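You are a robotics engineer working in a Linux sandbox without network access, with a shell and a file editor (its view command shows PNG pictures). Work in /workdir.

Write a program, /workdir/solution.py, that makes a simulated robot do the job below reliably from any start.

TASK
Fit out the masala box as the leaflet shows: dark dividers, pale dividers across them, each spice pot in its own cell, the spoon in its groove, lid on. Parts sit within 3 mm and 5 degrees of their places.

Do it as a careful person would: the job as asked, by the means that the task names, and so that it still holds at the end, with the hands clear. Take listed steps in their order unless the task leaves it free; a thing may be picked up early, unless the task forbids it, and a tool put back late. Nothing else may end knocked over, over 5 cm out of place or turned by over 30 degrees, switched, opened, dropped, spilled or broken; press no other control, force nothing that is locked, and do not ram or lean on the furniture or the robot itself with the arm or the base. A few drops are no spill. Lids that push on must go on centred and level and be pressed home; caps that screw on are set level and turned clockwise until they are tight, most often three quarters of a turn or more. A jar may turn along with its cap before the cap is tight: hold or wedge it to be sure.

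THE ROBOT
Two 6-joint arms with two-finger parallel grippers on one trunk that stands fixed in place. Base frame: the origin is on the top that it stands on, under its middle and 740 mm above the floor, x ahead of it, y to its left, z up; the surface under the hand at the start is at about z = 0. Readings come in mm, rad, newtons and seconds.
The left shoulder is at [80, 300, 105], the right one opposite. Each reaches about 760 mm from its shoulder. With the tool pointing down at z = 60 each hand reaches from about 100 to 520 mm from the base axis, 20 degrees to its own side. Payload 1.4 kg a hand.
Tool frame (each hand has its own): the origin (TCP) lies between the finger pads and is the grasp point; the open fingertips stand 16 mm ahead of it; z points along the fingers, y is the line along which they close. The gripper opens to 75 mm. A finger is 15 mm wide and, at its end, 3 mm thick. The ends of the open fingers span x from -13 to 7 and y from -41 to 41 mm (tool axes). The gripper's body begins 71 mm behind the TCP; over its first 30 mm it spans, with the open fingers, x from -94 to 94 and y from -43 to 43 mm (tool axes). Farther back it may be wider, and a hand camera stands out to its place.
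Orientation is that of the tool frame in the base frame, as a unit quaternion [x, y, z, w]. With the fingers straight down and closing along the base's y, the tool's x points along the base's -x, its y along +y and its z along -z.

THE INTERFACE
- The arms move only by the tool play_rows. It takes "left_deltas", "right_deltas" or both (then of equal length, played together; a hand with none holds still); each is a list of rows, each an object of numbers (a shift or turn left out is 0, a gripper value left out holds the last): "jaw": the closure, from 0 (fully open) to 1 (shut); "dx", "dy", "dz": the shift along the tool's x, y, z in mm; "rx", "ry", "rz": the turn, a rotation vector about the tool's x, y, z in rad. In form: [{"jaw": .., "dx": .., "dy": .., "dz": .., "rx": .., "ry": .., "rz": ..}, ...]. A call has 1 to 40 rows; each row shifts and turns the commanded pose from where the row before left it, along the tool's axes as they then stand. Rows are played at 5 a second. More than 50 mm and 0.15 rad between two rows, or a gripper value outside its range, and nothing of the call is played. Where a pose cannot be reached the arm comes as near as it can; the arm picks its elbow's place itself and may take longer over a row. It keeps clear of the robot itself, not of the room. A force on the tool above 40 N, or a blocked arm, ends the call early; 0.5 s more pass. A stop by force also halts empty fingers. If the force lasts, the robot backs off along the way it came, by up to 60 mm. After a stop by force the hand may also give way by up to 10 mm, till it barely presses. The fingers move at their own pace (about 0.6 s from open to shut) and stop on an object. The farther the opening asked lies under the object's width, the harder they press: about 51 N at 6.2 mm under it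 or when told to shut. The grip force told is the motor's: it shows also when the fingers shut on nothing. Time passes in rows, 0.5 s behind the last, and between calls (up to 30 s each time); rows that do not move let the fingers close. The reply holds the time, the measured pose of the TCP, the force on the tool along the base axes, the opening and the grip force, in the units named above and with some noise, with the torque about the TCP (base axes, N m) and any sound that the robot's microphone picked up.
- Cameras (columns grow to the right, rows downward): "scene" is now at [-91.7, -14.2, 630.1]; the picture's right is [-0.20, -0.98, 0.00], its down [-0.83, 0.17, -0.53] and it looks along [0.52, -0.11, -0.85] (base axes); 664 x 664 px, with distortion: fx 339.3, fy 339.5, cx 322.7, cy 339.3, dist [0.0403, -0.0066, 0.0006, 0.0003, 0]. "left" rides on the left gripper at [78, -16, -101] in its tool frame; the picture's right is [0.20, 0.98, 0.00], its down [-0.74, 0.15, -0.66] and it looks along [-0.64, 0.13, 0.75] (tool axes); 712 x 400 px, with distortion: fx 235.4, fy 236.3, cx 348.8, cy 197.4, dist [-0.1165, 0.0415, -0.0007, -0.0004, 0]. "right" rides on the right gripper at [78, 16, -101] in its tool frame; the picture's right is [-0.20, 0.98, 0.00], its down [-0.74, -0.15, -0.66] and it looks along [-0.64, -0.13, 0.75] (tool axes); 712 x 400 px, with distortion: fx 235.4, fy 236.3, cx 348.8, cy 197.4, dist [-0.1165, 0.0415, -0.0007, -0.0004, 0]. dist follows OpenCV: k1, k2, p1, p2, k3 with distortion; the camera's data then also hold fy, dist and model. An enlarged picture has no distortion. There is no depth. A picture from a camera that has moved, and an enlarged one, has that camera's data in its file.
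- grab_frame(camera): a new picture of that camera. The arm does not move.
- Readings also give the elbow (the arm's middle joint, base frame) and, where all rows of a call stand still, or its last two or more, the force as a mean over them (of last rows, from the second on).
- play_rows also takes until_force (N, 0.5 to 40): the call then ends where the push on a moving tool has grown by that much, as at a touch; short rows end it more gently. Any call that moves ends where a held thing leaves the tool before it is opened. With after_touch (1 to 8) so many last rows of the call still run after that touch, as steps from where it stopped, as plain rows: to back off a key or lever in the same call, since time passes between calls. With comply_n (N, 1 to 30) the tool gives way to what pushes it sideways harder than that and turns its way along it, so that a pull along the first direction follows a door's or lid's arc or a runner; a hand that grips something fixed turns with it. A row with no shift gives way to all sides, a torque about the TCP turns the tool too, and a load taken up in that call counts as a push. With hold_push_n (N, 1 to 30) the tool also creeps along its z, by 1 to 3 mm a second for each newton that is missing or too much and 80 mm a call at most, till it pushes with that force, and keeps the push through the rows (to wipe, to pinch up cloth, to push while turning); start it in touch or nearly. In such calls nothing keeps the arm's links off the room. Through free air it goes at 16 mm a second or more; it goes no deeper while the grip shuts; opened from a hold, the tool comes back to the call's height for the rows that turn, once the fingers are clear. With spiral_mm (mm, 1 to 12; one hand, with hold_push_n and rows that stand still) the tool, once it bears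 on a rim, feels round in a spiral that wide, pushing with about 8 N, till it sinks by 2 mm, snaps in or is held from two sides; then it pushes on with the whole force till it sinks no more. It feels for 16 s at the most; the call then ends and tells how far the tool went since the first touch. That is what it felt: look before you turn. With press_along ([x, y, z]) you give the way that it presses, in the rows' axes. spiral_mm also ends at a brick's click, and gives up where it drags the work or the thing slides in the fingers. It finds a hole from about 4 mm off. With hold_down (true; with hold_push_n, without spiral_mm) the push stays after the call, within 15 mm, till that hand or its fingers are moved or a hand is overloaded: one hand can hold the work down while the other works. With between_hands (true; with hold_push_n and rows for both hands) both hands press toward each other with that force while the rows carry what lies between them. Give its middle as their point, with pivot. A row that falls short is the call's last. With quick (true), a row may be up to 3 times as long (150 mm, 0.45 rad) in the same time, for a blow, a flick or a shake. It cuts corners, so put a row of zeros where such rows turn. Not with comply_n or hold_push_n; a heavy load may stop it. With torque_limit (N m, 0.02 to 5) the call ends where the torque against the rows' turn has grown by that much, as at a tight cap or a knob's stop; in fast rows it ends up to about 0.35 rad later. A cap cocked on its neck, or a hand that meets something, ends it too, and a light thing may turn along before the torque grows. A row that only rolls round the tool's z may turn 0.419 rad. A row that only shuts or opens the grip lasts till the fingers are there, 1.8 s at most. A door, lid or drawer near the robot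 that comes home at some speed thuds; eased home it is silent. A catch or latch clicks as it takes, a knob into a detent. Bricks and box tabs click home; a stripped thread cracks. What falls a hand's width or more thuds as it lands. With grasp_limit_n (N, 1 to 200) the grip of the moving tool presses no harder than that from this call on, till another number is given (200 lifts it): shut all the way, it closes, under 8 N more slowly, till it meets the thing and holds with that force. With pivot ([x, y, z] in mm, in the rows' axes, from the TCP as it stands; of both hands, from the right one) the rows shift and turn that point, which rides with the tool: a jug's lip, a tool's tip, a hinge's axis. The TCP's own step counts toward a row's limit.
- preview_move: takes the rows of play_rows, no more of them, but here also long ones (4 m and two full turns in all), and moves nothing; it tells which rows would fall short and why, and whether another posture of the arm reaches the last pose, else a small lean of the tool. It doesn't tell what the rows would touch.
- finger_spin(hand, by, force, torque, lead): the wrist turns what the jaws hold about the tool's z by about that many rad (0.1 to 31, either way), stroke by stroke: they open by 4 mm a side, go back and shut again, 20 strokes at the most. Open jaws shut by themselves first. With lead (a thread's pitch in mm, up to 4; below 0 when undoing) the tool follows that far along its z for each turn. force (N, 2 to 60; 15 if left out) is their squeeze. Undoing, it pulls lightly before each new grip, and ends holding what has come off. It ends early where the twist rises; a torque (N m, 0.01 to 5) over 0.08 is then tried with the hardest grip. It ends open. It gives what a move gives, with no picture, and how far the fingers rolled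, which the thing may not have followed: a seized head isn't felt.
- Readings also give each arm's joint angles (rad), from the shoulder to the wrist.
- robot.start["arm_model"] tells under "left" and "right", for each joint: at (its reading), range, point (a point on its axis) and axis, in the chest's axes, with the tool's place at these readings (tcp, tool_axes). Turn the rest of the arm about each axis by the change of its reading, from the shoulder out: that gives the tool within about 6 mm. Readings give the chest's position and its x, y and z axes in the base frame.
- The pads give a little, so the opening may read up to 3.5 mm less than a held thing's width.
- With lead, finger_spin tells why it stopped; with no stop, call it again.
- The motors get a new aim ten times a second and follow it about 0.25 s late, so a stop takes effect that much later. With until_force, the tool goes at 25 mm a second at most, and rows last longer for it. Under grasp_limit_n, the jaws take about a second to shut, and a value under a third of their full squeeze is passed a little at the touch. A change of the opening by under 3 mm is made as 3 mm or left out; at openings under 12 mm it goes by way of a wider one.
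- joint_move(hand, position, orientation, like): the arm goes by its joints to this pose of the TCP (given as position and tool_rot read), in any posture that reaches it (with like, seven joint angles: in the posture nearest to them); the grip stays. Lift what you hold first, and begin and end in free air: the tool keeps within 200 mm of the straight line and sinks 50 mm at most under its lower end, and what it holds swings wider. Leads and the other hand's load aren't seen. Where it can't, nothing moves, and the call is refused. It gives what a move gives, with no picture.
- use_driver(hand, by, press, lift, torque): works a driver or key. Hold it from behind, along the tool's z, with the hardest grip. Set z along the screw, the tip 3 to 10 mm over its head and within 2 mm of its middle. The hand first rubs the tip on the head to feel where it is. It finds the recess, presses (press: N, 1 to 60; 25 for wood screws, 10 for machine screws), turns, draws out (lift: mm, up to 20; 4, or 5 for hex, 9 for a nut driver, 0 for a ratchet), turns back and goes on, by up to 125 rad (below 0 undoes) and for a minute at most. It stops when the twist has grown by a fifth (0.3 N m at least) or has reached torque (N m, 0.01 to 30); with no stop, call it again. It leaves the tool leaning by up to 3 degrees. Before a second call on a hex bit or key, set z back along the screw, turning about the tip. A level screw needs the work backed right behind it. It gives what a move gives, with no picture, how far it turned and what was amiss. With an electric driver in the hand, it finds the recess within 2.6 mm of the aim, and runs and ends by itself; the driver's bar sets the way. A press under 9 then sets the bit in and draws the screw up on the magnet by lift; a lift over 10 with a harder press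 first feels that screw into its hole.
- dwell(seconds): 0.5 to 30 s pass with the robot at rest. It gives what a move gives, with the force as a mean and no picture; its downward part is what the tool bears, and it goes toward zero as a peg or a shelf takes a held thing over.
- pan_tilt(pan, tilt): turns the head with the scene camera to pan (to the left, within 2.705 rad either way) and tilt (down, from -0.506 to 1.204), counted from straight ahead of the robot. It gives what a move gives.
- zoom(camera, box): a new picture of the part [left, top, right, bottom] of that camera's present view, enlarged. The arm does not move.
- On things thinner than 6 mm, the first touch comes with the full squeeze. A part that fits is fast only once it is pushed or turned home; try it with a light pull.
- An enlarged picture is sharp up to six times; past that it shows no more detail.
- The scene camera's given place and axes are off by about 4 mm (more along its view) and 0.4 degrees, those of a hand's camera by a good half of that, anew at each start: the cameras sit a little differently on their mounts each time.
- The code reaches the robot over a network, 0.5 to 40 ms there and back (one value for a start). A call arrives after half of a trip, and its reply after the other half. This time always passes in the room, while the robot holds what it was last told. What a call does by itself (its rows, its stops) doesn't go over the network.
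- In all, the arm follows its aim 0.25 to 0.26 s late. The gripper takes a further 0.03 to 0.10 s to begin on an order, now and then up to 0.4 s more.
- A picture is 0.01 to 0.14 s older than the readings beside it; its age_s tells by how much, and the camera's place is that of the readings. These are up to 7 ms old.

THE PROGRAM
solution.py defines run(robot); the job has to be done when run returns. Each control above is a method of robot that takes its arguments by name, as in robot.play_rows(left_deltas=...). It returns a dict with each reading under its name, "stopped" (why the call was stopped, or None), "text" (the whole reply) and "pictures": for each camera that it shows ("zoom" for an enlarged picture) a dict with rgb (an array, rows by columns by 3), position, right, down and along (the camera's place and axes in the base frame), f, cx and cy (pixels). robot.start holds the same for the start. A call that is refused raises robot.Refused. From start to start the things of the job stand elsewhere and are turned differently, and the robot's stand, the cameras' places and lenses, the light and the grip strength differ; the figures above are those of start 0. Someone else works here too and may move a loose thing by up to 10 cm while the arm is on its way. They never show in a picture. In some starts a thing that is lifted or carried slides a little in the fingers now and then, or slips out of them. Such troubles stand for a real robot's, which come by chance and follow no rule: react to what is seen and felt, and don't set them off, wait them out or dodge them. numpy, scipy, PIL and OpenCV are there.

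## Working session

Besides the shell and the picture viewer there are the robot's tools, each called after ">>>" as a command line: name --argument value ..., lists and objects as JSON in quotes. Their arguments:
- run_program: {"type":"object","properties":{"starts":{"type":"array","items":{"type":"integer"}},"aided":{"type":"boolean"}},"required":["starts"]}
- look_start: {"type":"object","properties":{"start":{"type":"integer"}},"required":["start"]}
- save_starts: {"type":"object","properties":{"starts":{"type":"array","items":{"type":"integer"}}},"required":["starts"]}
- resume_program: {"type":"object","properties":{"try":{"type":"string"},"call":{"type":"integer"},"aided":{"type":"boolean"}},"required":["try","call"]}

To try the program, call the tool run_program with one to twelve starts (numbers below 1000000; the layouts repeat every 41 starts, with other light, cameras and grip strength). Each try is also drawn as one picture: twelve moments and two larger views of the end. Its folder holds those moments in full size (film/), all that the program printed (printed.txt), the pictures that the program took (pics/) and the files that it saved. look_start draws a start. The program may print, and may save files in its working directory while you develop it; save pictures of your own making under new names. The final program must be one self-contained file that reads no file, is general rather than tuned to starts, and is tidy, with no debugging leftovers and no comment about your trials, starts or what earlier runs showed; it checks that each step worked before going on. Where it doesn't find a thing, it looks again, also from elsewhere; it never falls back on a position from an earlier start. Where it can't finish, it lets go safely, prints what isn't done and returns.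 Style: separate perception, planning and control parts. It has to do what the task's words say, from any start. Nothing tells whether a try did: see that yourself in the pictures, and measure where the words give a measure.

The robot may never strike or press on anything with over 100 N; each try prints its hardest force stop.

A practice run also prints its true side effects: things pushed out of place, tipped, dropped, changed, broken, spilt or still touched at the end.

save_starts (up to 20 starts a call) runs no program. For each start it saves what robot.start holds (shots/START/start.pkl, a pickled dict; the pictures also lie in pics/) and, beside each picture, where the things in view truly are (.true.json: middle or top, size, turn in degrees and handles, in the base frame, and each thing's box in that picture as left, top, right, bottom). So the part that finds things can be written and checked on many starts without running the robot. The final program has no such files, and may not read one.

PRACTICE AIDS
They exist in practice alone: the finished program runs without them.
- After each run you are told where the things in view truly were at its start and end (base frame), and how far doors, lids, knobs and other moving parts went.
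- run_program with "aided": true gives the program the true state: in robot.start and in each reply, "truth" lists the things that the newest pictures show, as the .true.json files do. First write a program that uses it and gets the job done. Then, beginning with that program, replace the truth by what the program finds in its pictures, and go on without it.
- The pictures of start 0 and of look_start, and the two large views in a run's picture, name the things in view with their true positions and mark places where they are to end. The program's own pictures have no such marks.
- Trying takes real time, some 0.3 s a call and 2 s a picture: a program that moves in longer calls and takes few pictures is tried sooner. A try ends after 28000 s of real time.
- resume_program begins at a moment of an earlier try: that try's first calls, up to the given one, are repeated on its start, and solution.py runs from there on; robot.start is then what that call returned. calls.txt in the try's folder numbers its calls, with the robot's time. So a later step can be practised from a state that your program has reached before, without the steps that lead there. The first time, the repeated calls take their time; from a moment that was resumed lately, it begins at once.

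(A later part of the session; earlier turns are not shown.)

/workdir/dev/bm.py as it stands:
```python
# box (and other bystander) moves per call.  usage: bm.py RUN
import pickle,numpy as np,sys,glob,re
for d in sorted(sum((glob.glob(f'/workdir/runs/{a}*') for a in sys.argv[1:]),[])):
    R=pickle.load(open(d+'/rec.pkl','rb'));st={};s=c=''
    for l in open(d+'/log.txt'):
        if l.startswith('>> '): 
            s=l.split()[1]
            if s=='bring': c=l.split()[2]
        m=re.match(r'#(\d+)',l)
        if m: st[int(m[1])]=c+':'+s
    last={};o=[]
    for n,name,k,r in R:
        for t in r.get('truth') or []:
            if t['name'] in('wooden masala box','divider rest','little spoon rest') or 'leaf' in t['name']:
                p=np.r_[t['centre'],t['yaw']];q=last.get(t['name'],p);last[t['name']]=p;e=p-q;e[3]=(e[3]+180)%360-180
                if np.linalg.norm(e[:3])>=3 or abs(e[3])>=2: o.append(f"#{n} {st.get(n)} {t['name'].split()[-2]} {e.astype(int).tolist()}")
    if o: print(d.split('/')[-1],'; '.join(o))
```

>>> run_program --starts '[262,264,265,266,267,268,269,270,271,272,273,274]' --aided true

```text
start 262: the program ran to its end; ended at 627 s after 669 calls; force stops 0; side effects: none; picture: runs/032_start262/film.png
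truly, at the start (base frame, mm): wooden masala box middle [397.0, -89.0, 17.0], turned -87.0 degrees; dark divider middle [409.0, 133.0, 19.0], turned -5.0 degrees; pale divider middle [405.0, 77.0, 19.0], turned -5.0 degrees; dark divider middle [407.0, 105.0, 19.0], turned -5.0 degrees; pale divider middle [402.0, 50.0, 19.0], turned -5.0 degrees; yellow turmeric pot middle [183.0, -285.0, 21.0], turned -136.0 degrees; red chilli pot middle [97.0, 154.0, 21.0], turned 108.0 degrees; green cardamom pot middle [197.0, -481.0, 21.0], turned -127.0 degrees; black mustard pot middle [184.0, 201.0, 21.0], turned 56.0 degrees; white salt pot middle [456.0, 318.0, 21.0], turned -138.0 degrees; brown cumin pot middle [134.0, -190.0, 21.0], turned -175.0 degrees; orange mace pot middle [224.0, 40.0, 21.0], turned 6.0 degrees; pink rose petal pot middle [124.0, -69.0, 21.0], turned -130.0 degrees; beige sesame pot middle [417.0, 216.0, 21.0], turned -151.0 degrees; little wooden spice spoon middle [203.0, -101.0, 16.0], turned -97.0 degrees; glazed masala box lid middle [413.0, -342.0, 28.0], turned 170.0 degrees
truly, at the end (base frame, mm): wooden masala box middle [397.0, -85.0, 17.0], turned -87.0 degrees; dark divider middle [442.0, -83.0, 19.0], turned -87.0 degrees; pale divider middle [411.0, -56.0, 19.0], turned 3.0 degrees; dark divider middle [384.0, -86.0, 19.0], turned -87.0 degrees; pale divider middle [415.0, -114.0, 19.0], turned 3.0 degrees; yellow turmeric pot middle [468.0, -24.0, 27.0], turned 78.0 degrees; red chilli pot middle [471.0, -83.0, 27.0], turned 65.0 degrees; green cardamom pot middle [473.0, -140.0, 27.0], turned 10.0 degrees; black mustard pot middle [410.0, -28.0, 27.0], turned -106.0 degrees; white salt pot middle [412.0, -85.0, 27.0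], turned 180.0 degrees; brown cumin pot middle [416.0, -142.0, 27.0], turned -53.0 degrees; orange mace pot middle [352.0, -31.0, 27.0], turned 69.0 degrees; pink rose petal pot middle [354.0, -87.0, 27.0], turned -156.0 degrees; beige sesame pot middle [357.0, -146.0, 27.0], turned -178.0 degrees; little wooden spice spoon middle [307.0, -89.0, 24.0], turned -87.0 degrees; glazed masala box lid middle [397.0, -85.0, 52.0], turned -87.0 degrees
The masala box is fitted out.
calls 669 real 1061s

start 264: the program ran to its end; ended at 536 s after 563 calls; force stops 0; side effects: none; picture: runs/032_start264/film.png
truly, at the start (base frame, mm): wooden masala box middle [392.0, 157.0, 17.0], turned -89.0 degrees; dark divider middle [416.0, 377.0, 19.0], turned 2.0 degrees; pale divider middle [418.0, 321.0, 19.0], turned 2.0 degrees; dark divider middle [417.0, 349.0, 19.0], turned 2.0 degrees; pale divider middle [420.0, 293.0, 19.0], turned 2.0 degrees; yellow turmeric pot middle [103.0, 64.0, 21.0], turned 157.0 degrees; red chilli pot middle [440.0, 469.0, 21.0], turned 141.0 degrees; green cardamom pot middle [118.0, -45.0, 21.0], turned -111.0 degrees; black mustard pot middle [278.0, 334.0, 21.0], turned -83.0 degrees; white salt pot middle [202.0, 429.0, 21.0], turned -57.0 degrees; brown cumin pot middle [145.0, -181.0, 21.0], turned 110.0 degrees; orange mace pot middle [351.0, 441.0, 21.0], turned -175.0 degrees; pink rose petal pot middle [149.0, 213.0, 21.0], turned 6.0 degrees; beige sesame pot middle [282.0, 614.0, 21.0], turned 57.0 degrees; little wooden spice spoon middle [214.0, 68.0, 16.0], turned -115.0 degrees; glazed masala box lid middle [391.0, -138.0, 28.0], turned -7.0 degrees
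truly, at the end (base frame, mm): wooden masala box middle [392.0, 157.0, 17.0], turned -89.0 degrees; dark divider middle [437.0, 158.0, 19.0], turned -88.0 degrees; pale divider middle [409.0, 128.0, 19.0], turned 1.0 degrees; dark divider middle [379.0, 156.0, 19.0], turned -89.0 degrees; pale divider middle [407.0, 187.0, 19.0], turned 1.0 degrees; yellow turmeric pot middle [465.0, 218.0, 27.0], turned -37.0 degrees; red chilli pot middle [467.0, 158.0, 27.0], turned 52.0 degrees; green cardamom pot middle [468.0, 102.0, 27.0], turned -95.0 degrees; black mustard pot middle [407.0, 215.0, 27.0], turned -112.0 degrees; white salt pot middle [409.0, 157.0, 27.0], turned 94.0 degrees; brown cumin pot middle [409.0, 99.0, 27.0], turned -69.0 degrees; orange mace pot middle [349.0, 214.0, 27.0], turned 141.0 degrees; pink rose petal pot middle [351.0, 155.0, 27.0], turned -128.0 degrees; beige sesame pot middle [352.0, 97.0, 27.0], turned -137.0 degrees; little wooden spice spoon middle [303.0, 156.0, 24.0], turned -88.0 degrees; glazed masala box lid middle [392.0, 157.0, 52.0], turned 91.0 degrees
The masala box is fitted out.
calls 563 real 891s

start 265: the program ran to its end; ended at 654 s after 683 calls; force stops 0; side effects: none; picture: runs/032_start265/film.png
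truly, at the start (base frame, mm): wooden masala box middle [390.0, -242.0, 17.0], turned -87.0 degrees; dark divider middle [407.0, -22.0, 19.0], turned 8.0 degrees; pale divider middle [415.0, -78.0, 19.0], turned 8.0 degrees; dark divider middle [411.0, -50.0, 19.0], turned 8.0 degrees; pale divider middle [419.0, -105.0, 19.0], turned 8.0 degrees; yellow turmeric pot middle [113.0, -424.0, 21.0], turned -27.0 degrees; red chilli pot middle [240.0, -63.0, 21.0], turned 30.0 degrees; green cardamom pot middle [151.0, -574.0, 21.0], turned -105.0 degrees; black mustard pot middle [374.0, 235.0, 21.0], turned -135.0 degrees; white salt pot middle [312.0, 126.0, 21.0], turned 139.0 degrees; brown cumin pot middle [201.0, -455.0, 21.0], turned 166.0 degrees; orange mace pot middle [144.0, -159.0, 21.0], turned 145.0 degrees; pink rose petal pot middle [228.0, 33.0, 21.0], turned -43.0 degrees; beige sesame pot middle [568.0, 95.0, 21.0], turned 40.0 degrees; little wooden spice spoon middle [216.0, -175.0, 16.0], turned -80.0 degrees; glazed masala box lid middle [351.0, -517.0, 28.0], turned 2.0 degrees
truly, at the end (base frame, mm): wooden masala box middle [392.0, -242.0, 17.0], turned -88.0 degrees; dark divider middle [437.0, -240.0, 19.0], turned 92.0 degrees; pale divider middle [409.0, -270.0, 19.0], turned 2.0 degrees; dark divider middle [379.0, -242.0, 19.0], turned -88.0 degrees; pale divider middle [406.0, -212.0, 19.0], turned 2.0 degrees; yellow turmeric pot middle [464.0, -180.0, 27.0], turned 5.0 degrees; red chilli pot middle [466.0, -238.0, 27.0], turned -117.0 degrees; green cardamom pot middle [467.0, -297.0, 27.0], turned -149.0 degrees; black mustard pot middle [405.0, -183.0, 27.0], turned -176.0 degrees; white salt pot middle [408.0, -240.0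, 27.0], turned 127.0 degrees; brown cumin pot middle [411.0, -299.0, 27.0], turned 124.0 degrees; orange mace pot middle [348.0, -186.0, 27.0], turned 147.0 degrees; pink rose petal pot middle [350.0, -243.0, 27.0], turned -55.0 degrees; beige sesame pot middle [352.0, -301.0, 27.0], turned -93.0 degrees; little wooden spice spoon middle [302.0, -245.0, 24.0], turned -88.0 degrees; glazed masala box lid middle [392.0, -242.0, 52.0], turned 92.0 degrees
The masala box is fitted out.
calls 683 real 1111s

start 266: the program ran to its end; ended at 599 s after 629 calls; force stops 0; side effects: none; picture: runs/032_start266/film.png
truly, at the start (base frame, mm): wooden masala box middle [412.0, 47.0, 17.0], turned -85.0 degrees; dark divider middle [415.0, 293.0, 19.0], turned -11.0 degrees; pale divider middle [404.0, 238.0, 19.0], turned -11.0 degrees; dark divider middle [410.0, 265.0, 19.0], turned -11.0 degrees; pale divider middle [399.0, 210.0, 19.0], turned -11.0 degrees; yellow turmeric pot middle [248.0, -169.0, 21.0], turned -89.0 degrees; red chilli pot middle [377.0, 440.0, 21.0], turned -158.0 degrees; green cardamom pot middle [411.0, -394.0, 21.0], turned 91.0 degrees; black mustard pot middle [236.0, 183.0, 21.0], turned -129.0 degrees; white salt pot middle [618.0, 293.0, 21.0], turned -95.0 degrees; brown cumin pot middle [108.0, -149.0, 21.0], turned 51.0 degrees; orange mace pot middle [140.0, -64.0, 21.0], turned -78.0 degrees; pink rose petal pot middle [456.0, 516.0, 21.0], turned -15.0 degrees; beige sesame pot middle [174.0, 288.0, 21.0], turned 8.0 degrees; little wooden spice spoon middle [237.0, 70.0, 16.0], turned -77.0 degrees; glazed masala box lid middle [438.0, -212.0, 28.0], turned 1.0 degrees
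truly, at the end (base frame, mm): wooden masala box middle [412.0, 48.0, 17.0], turned -85.0 degrees; dark divider middle [457.0, 53.0, 19.0], turned -85.0 degrees; pale divider middle [430.0, 21.0, 19.0], turned 5.0 degrees; dark divider middle [399.0, 47.0, 19.0], turned -85.0 degrees; pale divider middle [426.0, 79.0, 19.0], turned 6.0 degrees; yellow turmeric pot middle [481.0, 113.0, 27.0], turned -39.0 degrees; red chilli pot middle [486.0, 56.0, 27.0], turned 132.0 degrees; green cardamom pot middle [491.0, -3.0, 27.0], turned 171.0 degrees; black mustard pot middle [423.0, 107.0, 27.0], turned 100.0 degrees; white salt pot middle [428.0, 50.0, 27.0], turned -118.0 degrees; brown cumin pot middle [433.0, -7.0, 27.0], turned 116.0 degrees; orange mace pot middle [364.0, 102.0, 27.0], turned 32.0 degrees; pink rose petal pot middle [371.0, 43.0, 27.0], turned -86.0 degrees; beige sesame pot middle [376.0, -14.0, 27.0], turned -122.0 degrees; little wooden spice spoon middle [323.0, 41.0, 24.0], turned -84.0 degrees; glazed masala box lid middle [412.0, 48.0, 52.0], turned 95.0 degrees
The masala box is fitted out.
calls 629 real 1021s

start 267: the program ran to its end; ended at 661 s after 700 calls; force stops 0; side effects: none; picture: runs/032_start267/film.png
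truly, at the start (base frame, mm): wooden masala box middle [411.0, -112.0, 17.0], turned -95.0 degrees; dark divider middle [441.0, 134.0, 19.0], turned -8.0 degrees; pale divider middle [433.0, 78.0, 19.0], turned -8.0 degrees; dark divider middle [437.0, 106.0, 19.0], turned -8.0 degrees; pale divider middle [429.0, 50.0, 19.0], turned -8.0 degrees; yellow turmeric pot middle [164.0, -208.0, 21.0], turned -2.0 degrees; red chilli pot middle [271.0, 99.0, 21.0], turned -78.0 degrees; green cardamom pot middle [264.0, -405.0, 21.0], turned 180.0 degrees; black mustard pot middle [299.0, 246.0, 21.0], turned 127.0 degrees; white salt pot middle [562.0, 307.0, 21.0], turned -134.0 degrees; brown cumin pot middle [186.0, -526.0, 21.0], turned 178.0 degrees; orange mace pot middle [104.0, 30.0, 21.0], turned -11.0 degrees; pink rose petal pot middle [499.0, 219.0, 21.0], turned 180.0 degrees; beige sesame pot middle [380.0, 297.0, 21.0], turned -101.0 degrees; little wooden spice spoon middle [203.0, -96.0, 16.0], turned -119.0 degrees; glazed masala box lid middle [420.0, -350.0, 28.0], turned 0.0 degrees
truly, at the end (base frame, mm): wooden masala box middle [411.0, -112.0, 17.0], turned -95.0 degrees; dark divider middle [456.0, -116.0, 19.0], turned -95.0 degrees; pale divider middle [430.0, -85.0, 19.0], turned -5.0 degrees; dark divider middle [398.0, -111.0, 19.0], turned -95.0 degrees; pale divider middle [424.0, -143.0, 19.0], turned -5.0 degrees; yellow turmeric pot middle [490.0, -62.0, 27.0], turned 36.0 degrees; red chilli pot middle [485.0, -118.0, 27.0], turned -84.0 degrees; green cardamom pot middle [481.0, -177.0, 27.0], turned 116.0 degrees; black mustard pot middle [433.0, -57.0, 27.0], turned 92.0 degrees; white salt pot middle [428.0, -113.0,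 27.0], turned 175.0 degrees; brown cumin pot middle [423.0, -171.0, 27.0], turned -82.0 degrees; orange mace pot middle [375.0, -51.0, 27.0], turned 59.0 degrees; pink rose petal pot middle [370.0, -109.0, 27.0], turned 144.0 degrees; beige sesame pot middle [364.0, -166.0, 27.0], turned -151.0 degrees; glazed masala box lid middle [412.0, -112.0, 52.0], turned 85.0 degrees
The masala box is fitted out.
calls 700 real 1125s

start 268: the program ran to its end; ended at 609 s after 680 calls; force stops 0; side effects: none; picture: runs/032_start268/film.png
truly, at the start (base frame, mm): wooden masala box middle [421.0, -132.0, 17.0], turned -89.0 degrees; dark divider middle [452.0, 82.0, 19.0], turned -7.0 degrees; pale divider middle [445.0, 26.0, 19.0], turned -7.0 degrees; dark divider middle [448.0, 54.0, 19.0], turned -7.0 degrees; pale divider middle [442.0, -1.0, 19.0], turned -7.0 degrees; yellow turmeric pot middle [145.0, -37.0, 21.0], turned -2.0 degrees; red chilli pot middle [139.0, 120.0, 21.0], turned -120.0 degrees; green cardamom pot middle [134.0, -432.0, 21.0], turned 22.0 degrees; black mustard pot middle [205.0, 40.0, 21.0], turned 75.0 degrees; white salt pot middle [474.0, 152.0, 21.0], turned -2.0 degrees; brown cumin pot middle [171.0, -255.0, 21.0], turned -167.0 degrees; orange mace pot middle [304.0, 219.0, 21.0], turned -26.0 degrees; pink rose petal pot middle [589.0, 271.0, 21.0], turned 151.0 degrees; beige sesame pot middle [390.0, 309.0, 21.0], turned -154.0 degrees; little wooden spice spoon middle [228.0, -106.0, 16.0], turned -98.0 degrees; glazed masala box lid middle [392.0, -394.0, 28.0], turned -75.0 degrees
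truly, at the end (base frame, mm): wooden masala box middle [422.0, -133.0, 17.0], turned -89.0 degrees; dark divider middle [409.0, -133.0, 19.0], turned -89.0 degrees; pale divider middle [438.0, -162.0, 19.0], turned 1.0 degrees; dark divider middle [467.0, -133.0, 19.0], turned 91.0 degrees; pale divider middle [438.0, -104.0, 19.0], turned 1.0 degrees; yellow turmeric pot middle [495.0, -75.0, 27.0], turned -50.0 degrees; red chilli pot middle [496.0, -132.0, 27.0], turned -134.0 degrees; green cardamom pot middle [497.0, -189.0, 27.0], turned 82.0 degrees; black mustard pot middle [437.0, -75.0, 27.0], turned 46.0 degrees; white salt pot middle [438.0, -133.0, 27.0], turned -32.0 degrees; brown cumin pot middle [438.0, -190.0, 27.0], turned -105.0 degrees; orange mace pot middle [378.0, -76.0, 27.0], turned -40.0 degrees; pink rose petal pot middle [380.0, -134.0, 27.0], turned 106.0 degrees; beige sesame pot middle [379.0, -192.0, 27.0], turned 162.0 degrees; glazed masala box lid middle [422.0, -134.0, 52.0], turned -89.0 degrees
The masala box is fitted out.
calls 680 real 1055s

start 269: the program ran to its end; ended at 674 s after 740 calls; force stops 0; side effects: none; picture: runs/032_start269/film.png
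truly, at the start (base frame, mm): wooden masala box middle [395.0, -93.0, 17.0], turned -88.0 degrees; dark divider middle [432.0, 156.0, 19.0], turned 1.0 degrees; pale divider middle [433.0, 100.0, 19.0], turned 1.0 degrees; dark divider middle [433.0, 128.0, 19.0], turned 1.0 degrees; pale divider middle [433.0, 72.0, 19.0], turned 1.0 degrees; yellow turmeric pot middle [179.0, -291.0, 21.0], turned -142.0 degrees; red chilli pot middle [262.0, 412.0, 21.0], turned 154.0 degrees; green cardamom pot middle [125.0, -462.0, 21.0], turned 50.0 degrees; black mustard pot middle [213.0, 177.0, 21.0], turned 82.0 degrees; white salt pot middle [332.0, 246.0, 21.0], turned -169.0 degrees; brown cumin pot middle [332.0, -238.0, 21.0], turned 81.0 degrees; orange mace pot middle [274.0, 80.0, 21.0], turned 170.0 degrees; pink rose petal pot middle [128.0, 75.0, 21.0], turned 133.0 degrees; beige sesame pot middle [473.0, 251.0, 21.0], turned -110.0 degrees; little wooden spice spoon middle [217.0, -109.0, 16.0], turned -56.0 degrees; glazed masala box lid middle [346.0, -450.0, 28.0], turned 171.0 degrees
truly, at the end (base frame, mm): wooden masala box middle [394.0, -93.0, 17.0], turned -89.0 degrees; dark divider middle [439.0, -92.0, 19.0], turned -89.0 degrees; pale divider middle [409.0, -64.0, 19.0], turned 1.0 degrees; dark divider middle [381.0, -93.0, 19.0], turned -89.0 degrees; pale divider middle [411.0, -122.0, 19.0], turned 1.0 degrees; yellow turmeric pot middle [466.0, -33.0, 27.0], turned 175.0 degrees; red chilli pot middle [466.0, -91.0, 27.0], turned 36.0 degrees; green cardamom pot middle [469.0, -150.0, 27.0], turned -145.0 degrees; black mustard pot middle [408.0, -35.0, 27.0], turned 39.0 degrees; white salt pot middle [410.0, -93.0, 27.0], turned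 163.0 degrees; brown cumin pot middle [412.0, -151.0, 27.0], turned 68.0 degrees; orange mace pot middle [351.0, -36.0, 27.0], turned 126.0 degrees; pink rose petal pot middle [352.0, -95.0, 27.0], turned 104.0 degrees; beige sesame pot middle [354.0, -150.0, 27.0], turned -154.0 degrees; little wooden spice spoon middle [304.0, -93.0, 24.0], turned -89.0 degrees; glazed masala box lid middle [394.0, -92.0, 52.0], turned -89.0 degrees
The masala box is fitted out.
calls 740 real 1169s

start 270: the program ran to its end; ended at 639 s after 673 calls; force stops 0; side effects: none; picture: runs/032_start270/film.png
truly, at the start (base frame, mm): wooden masala box middle [344.0, -37.0, 17.0], turned -83.0 degrees; dark divider middle [394.0, 189.0, 19.0], turned 0.0 degrees; pale divider middle [394.0, 133.0, 19.0], turned 0.0 degrees; dark divider middle [394.0, 161.0, 19.0], turned 0.0 degrees; pale divider middle [394.0, 105.0, 19.0], turned 0.0 degrees; yellow turmeric pot middle [269.0, -491.0, 21.0], turned -68.0 degrees; red chilli pot middle [540.0, 297.0, 21.0], turned -129.0 degrees; green cardamom pot middle [219.0, -244.0, 21.0], turned -90.0 degrees; black mustard pot middle [139.0, 123.0, 21.0], turned 5.0 degrees; white salt pot middle [420.0, 370.0, 21.0], turned -114.0 degrees; brown cumin pot middle [143.0, -185.0, 21.0], turned -156.0 degrees; orange mace pot middle [270.0, 282.0, 21.0], turned -52.0 degrees; pink rose petal pot middle [251.0, 164.0, 21.0], turned -101.0 degrees; beige sesame pot middle [449.0, 280.0, 21.0], turned -50.0 degrees; little wooden spice spoon middle [147.0, -27.0, 16.0], turned -100.0 degrees; glazed masala box lid middle [381.0, -300.0, 28.0], turned 6.0 degrees
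truly, at the end (base frame, mm): wooden masala box middle [344.0, -35.0, 17.0], turned -83.0 degrees; dark divider middle [389.0, -29.0, 19.0], turned -83.0 degrees; pale divider middle [363.0, -62.0, 19.0], turned 7.0 degrees; dark divider middle [331.0, -37.0, 19.0], turned -82.0 degrees; pale divider middle [356.0, -5.0, 19.0], turned 7.0 degrees; yellow turmeric pot middle [409.0, 32.0, 27.0], turned 14.0 degrees; red chilli pot middle [416.0, -26.0, 27.0], turned -168.0 degrees; green cardamom pot middle [424.0, -83.0, 27.0], turned -142.0 degrees; black mustard pot middle [353.0, 24.0, 27.0], turned -33.0 degrees; white salt pot middle [360.0, -33.0, 27.0], turned -165.0 degrees; brown cumin pot middle [367.0, -91.0, 27.0], turned -29.0 degrees; orange mace pot middle [296.0, 17.0, 27.0], turned 149.0 degrees; pink rose petal pot middle [302.0, -40.0, 27.0], turned -109.0 degrees; beige sesame pot middle [310.0, -97.0, 27.0], turned -88.0 degrees; little wooden spice spoon middle [254.0, -45.0, 24.0], turned -83.0 degrees; glazed masala box lid middle [344.0, -35.0, 52.0], turned 97.0 degrees
The masala box is fitted out.
calls 673 real 1068s

start 271: the program ran to its end; ended at 609 s after 642 calls; force stops 0; side effects: none; picture: runs/032_start271/film.png
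truly, at the start (base frame, mm): wooden masala box middle [384.0, 255.0, 17.0], turned -87.0 degrees; dark divider middle [435.0, 528.0, 19.0], turned 2.0 degrees; pale divider middle [437.0, 472.0, 19.0], turned 2.0 degrees; dark divider middle [436.0, 500.0, 19.0], turned 2.0 degrees; pale divider middle [438.0, 444.0, 19.0], turned 2.0 degrees; yellow turmeric pot middle [179.0, 118.0, 21.0], turned 59.0 degrees; red chilli pot middle [129.0, 648.0, 21.0], turned -168.0 degrees; green cardamom pot middle [246.0, 36.0, 21.0], turned 79.0 degrees; black mustard pot middle [423.0, 610.0, 21.0], turned 79.0 degrees; white salt pot middle [356.0, 684.0, 21.0], turned 8.0 degrees; brown cumin pot middle [134.0, -45.0, 21.0], turned -168.0 degrees; orange mace pot middle [69.0, 452.0, 21.0], turned 103.0 degrees; pink rose petal pot middle [496.0, 683.0, 21.0], turned -173.0 degrees; beige sesame pot middle [202.0, 371.0, 21.0], turned 82.0 degrees; little wooden spice spoon middle [199.0, 259.0, 16.0], turned -69.0 degrees; glazed masala box lid middle [430.0, 13.0, 28.0], turned 0.0 degrees
truly, at the end (base frame, mm): wooden masala box middle [386.0, 256.0, 17.0], turned -87.0 degrees; dark divider middle [431.0, 259.0, 19.0], turned -87.0 degrees; pale divider middle [404.0, 228.0, 19.0], turned 3.0 degrees; dark divider middle [373.0, 255.0, 19.0], turned -87.0 degrees; pale divider middle [401.0, 286.0, 19.0], turned 3.0 degrees; yellow turmeric pot middle [457.0, 318.0, 27.0], turned 47.0 degrees; red chilli pot middle [460.0, 260.0, 27.0], turned 45.0 degrees; green cardamom pot middle [463.0, 201.0, 27.0], turned 38.0 degrees; black mustard pot middle [399.0, 315.0, 27.0], turned 38.0 degrees; white salt pot middle [403.0, 257.0, 27.0], turned -8.0 degrees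; brown cumin pot middle [406.0, 199.0, 27.0], turned 136.0 degrees; orange mace pot middle [341.0, 310.0, 27.0], turned -12.0 degrees; pink rose petal pot middle [344.0, 253.0, 27.0], turned -169.0 degrees; beige sesame pot middle [348.0, 195.0, 27.0], turned -125.0 degrees; little wooden spice spoon middle [296.0, 250.0, 24.0], turned -86.0 degrees; glazed masala box lid middle [386.0, 257.0, 52.0], turned 93.0 degrees
The masala box is fitted out.
calls 642 real 1044s

start 272: the program ran to its end; ended at 539 s after 587 calls; force stops 0; side effects: none; picture: runs/032_start272/film.png
truly, at the start (base frame, mm): wooden masala box middle [388.0, 52.0, 17.0], turned -94.0 degrees; dark divider middle [436.0, 287.0, 19.0], turned -6.0 degrees; pale divider middle [431.0, 231.0, 19.0], turned -6.0 degrees; dark divider middle [434.0, 259.0, 19.0], turned -6.0 degrees; pale divider middle [428.0, 204.0, 19.0], turned -6.0 degrees; yellow turmeric pot middle [233.0, -193.0, 21.0], turned -165.0 degrees; red chilli pot middle [469.0, 356.0, 21.0], turned -171.0 degrees; green cardamom pot middle [132.0, -187.0, 21.0], turned 44.0 degrees; black mustard pot middle [389.0, 357.0, 21.0], turned 1.0 degrees; white salt pot middle [315.0, 437.0, 21.0], turned -100.0 degrees; brown cumin pot middle [134.0, -7.0, 21.0], turned -13.0 degrees; orange mace pot middle [209.0, 216.0, 21.0], turned 30.0 degrees; pink rose petal pot middle [211.0, 308.0, 21.0], turned 137.0 degrees; beige sesame pot middle [577.0, 312.0, 21.0], turned 6.0 degrees; little wooden spice spoon middle [198.0, 103.0, 16.0], turned -58.0 degrees; glazed masala box lid middle [433.0, -201.0, 28.0], turned -2.0 degrees
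truly, at the end (base frame, mm): wooden masala box middle [391.0, 55.0, 17.0], turned -94.0 degrees; dark divider middle [436.0, 52.0, 19.0], turned -94.0 degrees; pale divider middle [406.0, 24.0, 19.0], turned -4.0 degrees; dark divider middle [378.0, 55.0, 19.0], turned -94.0 degrees; pale divider middle [409.0, 82.0, 19.0], turned -4.0 degrees; yellow turmeric pot middle [468.0, 106.0, 27.0], turned -109.0 degrees; red chilli pot middle [464.0, 50.0, 27.0], turned 95.0 degrees; green cardamom pot middle [460.0, -8.0, 27.0], turned 115.0 degrees; black mustard pot middle [411.0, 111.0, 27.0], turned -32.0 degrees; white salt pot middle [406.0, 53.0, 27.0], turned -178.0 degrees; brown cumin pot middle [403.0, -5.0, 27.0], turned -47.0 degrees; orange mace pot middle [353.0, 115.0, 27.0], turned 26.0 degrees; pink rose petal pot middle [350.0, 57.0, 27.0], turned -47.0 degrees; beige sesame pot middle [345.0, -1.0, 27.0], turned -43.0 degrees; little wooden spice spoon middle [301.0, 61.0, 24.0], turned -94.0 degrees; glazed masala box lid middle [391.0, 55.0, 52.0], turned 86.0 degrees
The masala box is fitted out.
calls 587 real 919s

start 273: the program ran to its end; ended at 566 s after 601 calls; force stops 0; side effects: none; picture: runs/032_start273/film.png
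truly, at the start (base frame, mm): wooden masala box middle [423.0, 39.0, 17.0], turned -89.0 degrees; dark divider middle [443.0, 280.0, 19.0], turned -2.0 degrees; pale divider middle [441.0, 224.0, 19.0], turned -2.0 degrees; dark divider middle [442.0, 252.0, 19.0], turned -2.0 degrees; pale divider middle [440.0, 196.0, 19.0], turned -2.0 degrees; yellow turmeric pot middle [140.0, 191.0, 21.0], turned 65.0 degrees; red chilli pot middle [506.0, 507.0, 21.0], turned 98.0 degrees; green cardamom pot middle [214.0, -217.0, 21.0], turned 81.0 degrees; black mustard pot middle [335.0, 526.0, 21.0], turned -48.0 degrees; white salt pot middle [383.0, 381.0, 21.0], turned 11.0 degrees; brown cumin pot middle [309.0, -388.0, 21.0], turned -145.0 degrees; orange mace pot middle [153.0, 342.0, 21.0], turned 173.0 degrees; pink rose petal pot middle [270.0, 253.0, 21.0], turned 47.0 degrees; beige sesame pot middle [542.0, 375.0, 21.0], turned 125.0 degrees; little wooden spice spoon middle [203.0, 41.0, 16.0], turned -121.0 degrees; glazed masala box lid middle [391.0, -217.0, 28.0], turned 2.0 degrees
truly, at the end (base frame, mm): wooden masala box middle [423.0, 40.0, 17.0], turned -89.0 degrees; dark divider middle [468.0, 40.0, 19.0], turned -89.0 degrees; pale divider middle [439.0, 11.0, 19.0], turned 1.0 degrees; dark divider middle [410.0, 40.0, 19.0], turned -89.0 degrees; pale divider middle [440.0, 69.0, 19.0], turned 1.0 degrees; yellow turmeric pot middle [497.0, 100.0, 27.0], turned 171.0 degrees; red chilli pot middle [497.0, 40.0, 27.0], turned 9.0 degrees; green cardamom pot middle [498.0, -16.0, 27.0], turned 97.0 degrees; black mustard pot middle [439.0, 97.0, 27.0], turned -122.0 degrees; white salt pot middle [440.0, 40.0, 27.0], turned -50.0 degrees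; brown cumin pot middle [439.0, -18.0, 27.0], turned -69.0 degrees; orange mace pot middle [381.0, 97.0, 27.0], turned -37.0 degrees; pink rose petal pot middle [381.0, 39.0, 27.0], turned -12.0 degrees; beige sesame pot middle [382.0, -19.0, 27.0], turned 66.0 degrees; little wooden spice spoon middle [334.0, 40.0, 24.0], turned -89.0 degrees; glazed masala box lid middle [424.0, 39.0, 52.0], turned 91.0 degrees
The masala box is fitted out.
calls 601 real 946s

start 274: the program ran to its end; ended at 556 s after 598 calls; force stops 0; side effects: none; picture: runs/032_start274/film.png
truly, at the start (base frame, mm): wooden masala box middle [391.0, -174.0, 17.0], turned -156.0 degrees; dark divider middle [374.0, 97.0, 19.0], turned -1.0 degrees; pale divider middle [373.0, 41.0, 19.0], turned -1.0 degrees; dark divider middle [373.0, 69.0, 19.0], turned -1.0 degrees; pale divider middle [372.0, 13.0, 19.0], turned -1.0 degrees; yellow turmeric pot middle [140.0, -453.0, 21.0], turned 129.0 degrees; red chilli pot middle [213.0, 139.0, 21.0], turned 97.0 degrees; green cardamom pot middle [168.0, -272.0, 21.0], turned -79.0 degrees; black mustard pot middle [131.0, 139.0, 21.0], turned -168.0 degrees; white salt pot middle [341.0, 165.0, 21.0], turned -105.0 degrees; brown cumin pot middle [149.0, -146.0, 21.0], turned 118.0 degrees; orange mace pot middle [118.0, -17.0, 21.0], turned 27.0 degrees; pink rose petal pot middle [429.0, 179.0, 21.0], turned -179.0 degrees; beige sesame pot middle [406.0, 291.0, 21.0], turned 64.0 degrees; little wooden spice spoon middle [217.0, -142.0, 16.0], turned -91.0 degrees; glazed masala box lid middle [452.0, -461.0, 28.0], turned -178.0 degrees
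truly, at the end (base frame, mm): wooden masala box middle [391.0, -176.0, 17.0], turned -156.0 degrees; dark divider middle [409.0, -218.0, 19.0], turned 24.0 degrees; pale divider middle [371.0, -203.0, 19.0], turned -66.0 degrees; dark divider middle [385.0, -165.0, 19.0], turned 24.0 degrees; pale divider middle [424.0, -179.0, 19.0], turned -66.0 degrees; yellow turmeric pot middle [474.0, -220.0, 27.0], turned 138.0 degrees; red chilli pot middle [421.0, -243.0, 27.0], turned 45.0 degrees; green cardamom pot middle [369.0, -268.0, 27.0], turned -40.0 degrees; black mustard pot middle [450.0, -168.0, 27.0], turned 51.0 degrees; white salt pot middle [397.0, -191.0, 27.0], turned 173.0 degrees; brown cumin pot middle [344.0, -215.0, 27.0], turned 82.0 degrees; orange mace pot middle [427.0, -115.0, 27.0], turned 37.0 degrees; pink rose petal pot middle [375.0, -139.0, 27.0], turned 174.0 degrees; beige sesame pot middle [321.0, -162.0, 27.0], turned 43.0 degrees; little wooden spice spoon middle [354.0, -94.0, 24.0], turned -156.0 degrees; glazed masala box lid middle [391.0, -176.0, 52.0], turned -156.0 degrees
The masala box is fitted out.
calls 598 real 946s
```

```bash
cd /workdir/dev; python3 pchk.py 032; python3 bm.py 032; grep -c TROUBLE ../runs/032_*/log.txt; grep -h TROUBLE ../runs/032_*/log.txt | cut -c1-120 | sort | uniq -c; cat chk.py pchk.py
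```

```text
032_start262 n=15 P(>3)=0.00 pots mean [ 0.5 -0.4] orange[ 1.4 -0.2] black[ 1.3 -0. ] red[1.3 0.1]
032_start264 n=15 P(>3)=0.00 pots mean [0.1 0.4] spoon[-1.1  1.3] yellow[-1.3  0.3] green[-1.2  0.5]
032_start265 n=15 P(>3)=0.00 pots mean [-0.3  0. ] green[ 0.1 -1.1] white[-1.   0.1] yellow[-0.9  0.4]
032_start266 n=15 P(>3)=0.00 pots mean [0.1 0. ] pink[1.3 0.6] spoon[-0.9  1. ] brown[-0.9 -0.3]
032_start267 n=15 P(>3)=0.00 pots mean [0.1 0.5] green[0.3 1.3] black[0.9 0.7] white[-0.7  0.7]
032_start268 n=15 P(>3)=0.00 pots mean [-0.1 -0.4] beige[ 0.1 -1.7] spoon[0.5 1.5] brown[-0.9 -0.6]
032_start269 n=15 P(>3)=0.00 pots mean [ 0.  -0.2] beige[-1.7  0.9] red[-0.5 -1.8] spoon[-1.7  0.6]
032_start270 n=15 P(>3)=0.00 pots mean [-0.1 -0.1] spoon[-1.5  0.1] red[ 0.2 -1.2] orange[0.3 1. ]
032_start271 n=15 P(>3)=0.00 pots mean [0.4 0.1] orange[ 1.4 -0.2] green[ 1.2 -0.4] lid[-0.9 -0.2]
032_start272 n=15 P(>3)=0.00 pots mean [ 0.5 -0.3] yellow[ 1.5 -0.8] white[ 0.6 -1. ] pink[0.5 0.8]
032_start273 n=15 P(>3)=0.00 pots mean [0.  0.1] spoon[-1.1  1.2] yellow[-1.2  0.5] green[-1.3  0.1]
032_start274 n=15 P(>3)=0.00 pots mean [-0.   0.3] pink[-0.7  1.3] green[-0.6  0.7] red[-0.4 -0.8]
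pots 108 [0.1, 0.0] [0.65, 0.61]
032_start269 #297 yellow:insert masala [3, 0, 0, -1]
032_start271 #142 dark:grasp divider [0, 3, 0, 0]
../runs/032_start262/log.txt:2
../runs/032_start264/log.txt:0
../runs/032_start265/log.txt:1
../runs/032_start266/log.txt:0
../runs/032_start267/log.txt:1
../runs/032_start268/log.txt:3
../runs/032_start269/log.txt:0
../runs/032_start270/log.txt:1
../runs/032_start271/log.txt:0
../runs/032_start272/log.txt:0
../runs/032_start273/log.txt:1
../runs/032_start274/log.txt:0
      2 !! TROUBLE stopped in row 5 (right hand): the held thing left the tool; the commanded pose is now the measured one
      1 !! TROUBLE stopped in row 9 (right hand): the held thing left the tool; the commanded pose is now the measured one
      1 !! TROUBLE the black pot is not where it was
      1 !! TROUBLE the green pot does not show in its place
      1 !! TROUBLE the red pot is not where it was
      1 !! TROUBLE the white pot is not where it was
      2 !! TROUBLE the yellow pot is not where it was
# final errors from the END truth lines (aided) or from a pasted 'truly, at the end' text
import sys,re,glob,numpy as np
ROWS=(("yellow","red","green"),("black","white","brown"),("orange","pink","beige"))
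def check(T):
    if 'wooden masala box' not in T: return 'no box'
    b=T['wooden masala box'][0];a=np.radians(b[3]);R=np.array([[np.cos(a),np.sin(a)],[-np.sin(a),np.cos(a)]]);E={}
    for n,L in T.items():
        for i,t in enumerate(L):
            p=R@(np.array(t[:2])-b[:2]);yaw=t[3]-b[3]
            if n=='dark divider': E[f'dark{i}']=(p[0],abs(p[1]-16)-29,t[2]-19,(yaw+90)%180-90)
            elif n=='pale divider': E[f'pale{i}']=(abs(p[0])-29,p[1]-16,t[2]-19,yaw%180-90)
            elif n.endswith('pot'):
                c=n.split()[0];r=[k for k in range(3) if c in ROWS[k]][0];E[c]=(p[0]-(ROWS[r].index(c)-1)*58,p[1]-16-(1-r)*58,t[2]-27,0)
            elif 'spice spoon' in n: E['spoon']=(p[0],p[1]+90.5,t[2]-24,(yaw+180)%360-180)
            elif 'lid' in n: E['lid']=(p[0],p[1],t[2]-52,(yaw+90)%180-90)
    d={k:np.linalg.norm(v[:3]) for k,v in E.items()};w=sorted(d,key=d.get)[::-1][:3]
    return f"n={len(E)} pots rms {np.sqrt(np.mean([d[c]**2 for r in ROWS for c in r if c in d])):.1f} worst "+' '.join(f'{k} {d[k]:.1f}' for k in w)+f" | spoon {d.get('spoon',99):.1f} yaw {max(abs(v[3]) for v in E.values()):.0f} z {max(abs(v[2]) for v in E.values()):.0f}"
if __name__=='__main__':
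  for pat in sys.argv[1:]:
    for d in sorted(glob.glob(f'/workdir/runs/{pat}*')):
        T={}
        for l in open(d+'/log.txt'):
            m=re.match(r'END (.*) \[(.*)\] (\S+) (\S+)',l)
            if m: T.setdefault(m[1],[]).append([*map(float,m[2].split(',')),float(m[3])])
        print(d.split('/')[-1],check(T))
# posterior of the final errors, given truth rounded to 1 mm / 1 degree.  usage: pchk.py RUN.. [-v]
import sys,re,glob,numpy as np
np.set_printoptions(precision=1,suppress=True,linewidth=200)
ROWS=(("yellow","red","green"),("black","white","brown"),("orange","pink","beige"))
rng=np.random.default_rng(0)
def post(T,N=6000,M=40):
    b=np.array(T['wooden masala box'][0]);B=b[[0,1,3]]+rng.uniform(-.5,.5,(N,3));a=np.radians(B[:,2]);c,s=np.cos(a)[:,None],np.sin(a)[:,None]
    W=np.ones(N);E={}
    for n,L in T.items():
        for i,t in enumerate(L):
            d=np.array(t[:2])+rng.uniform(-.5,.5,(1,M,2))-B[:,None,:2];x,y=c*d[...,0]+s*d[...,1],-s*d[...,0]+c*d[...,1];sd=1.3
            if n=='dark divider': k=f'dark{i}';e=(x,y-16-29*np.sign(y-16));sd=.5
            elif n=='pale divider': k=f'pale{i}';e=(x-29*np.sign(x),y-16);sd=.5
            elif n.endswith('pot'):
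                k=n.split()[0];r=[j for j in range(3) if k in ROWS[j]][0];e=(x-(ROWS[r].index(k)-1)*58,y-16-(1-r)*58)
            elif 'spice spoon' in n: k='spoon';e=(x,y+90.5)
            elif 'lid' in n: k='lid';e=(x,y);sd=.8
            else: continue
            e=np.stack(e,-1);w=np.exp(-.5*np.minimum((e**2).sum(-1)/sd**2,40));W*=w.mean(1);E[k]=(e,w/w.sum(1,keepdims=True))
            if 'divider' in n or 'lid' in n: W*=np.exp(-.5*(np.maximum(0,abs((t[3]-B[:,2]+45)%90-45)-.5)/.25)**2)+1e-9
    W/=W.sum();ok=np.ones(N);out={}
    for k,(e,w) in E.items():
        p=((np.linalg.norm(e,axis=-1)>3)*w).sum(1);ok*=1-p;out[k]=((e*w[...,None]).sum(1).T@W,p@W)
    return out,1-ok@W
def load(d):
    T={}
    for l in open(d+'/log.txt'):
        m=re.match(r'END (.*) \[(.*)\] (\S+) (\S+)',l)
        if m: T.setdefault(m[1],[]).append([*map(float,m[2].split(',')),float(m[3])])
    return T
if __name__=='__main__':
  A=[]
  for pat in [a for a in sys.argv[1:] if a[0]!='-']:
    for d in sorted(glob.glob(f'/workdir/runs/{pat}*')):
        T=load(d)
        if 'wooden masala box' not in T: continue
        o,p=post(T);w=sorted(o,key=lambda k:-np.linalg.norm(o[k][0]));P=np.array([o[k][0] for r in ROWS for k in r if k in o]);P=P[np.linalg.norm(P,axis=1)<6];A+=list(P)
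        print(d.split('/')[-1],f'n={len(o)} P(>3)={p:.2f} pots mean',P.mean(0),' '.join(f'{k}{o[k][0]}' for k in w[:15 if '-v' in sys.argv else 3]))
  A=np.array(A);print('pots',len(A),A.mean(0).round(2).tolist(),A.std(0).round(2).tolist())
```

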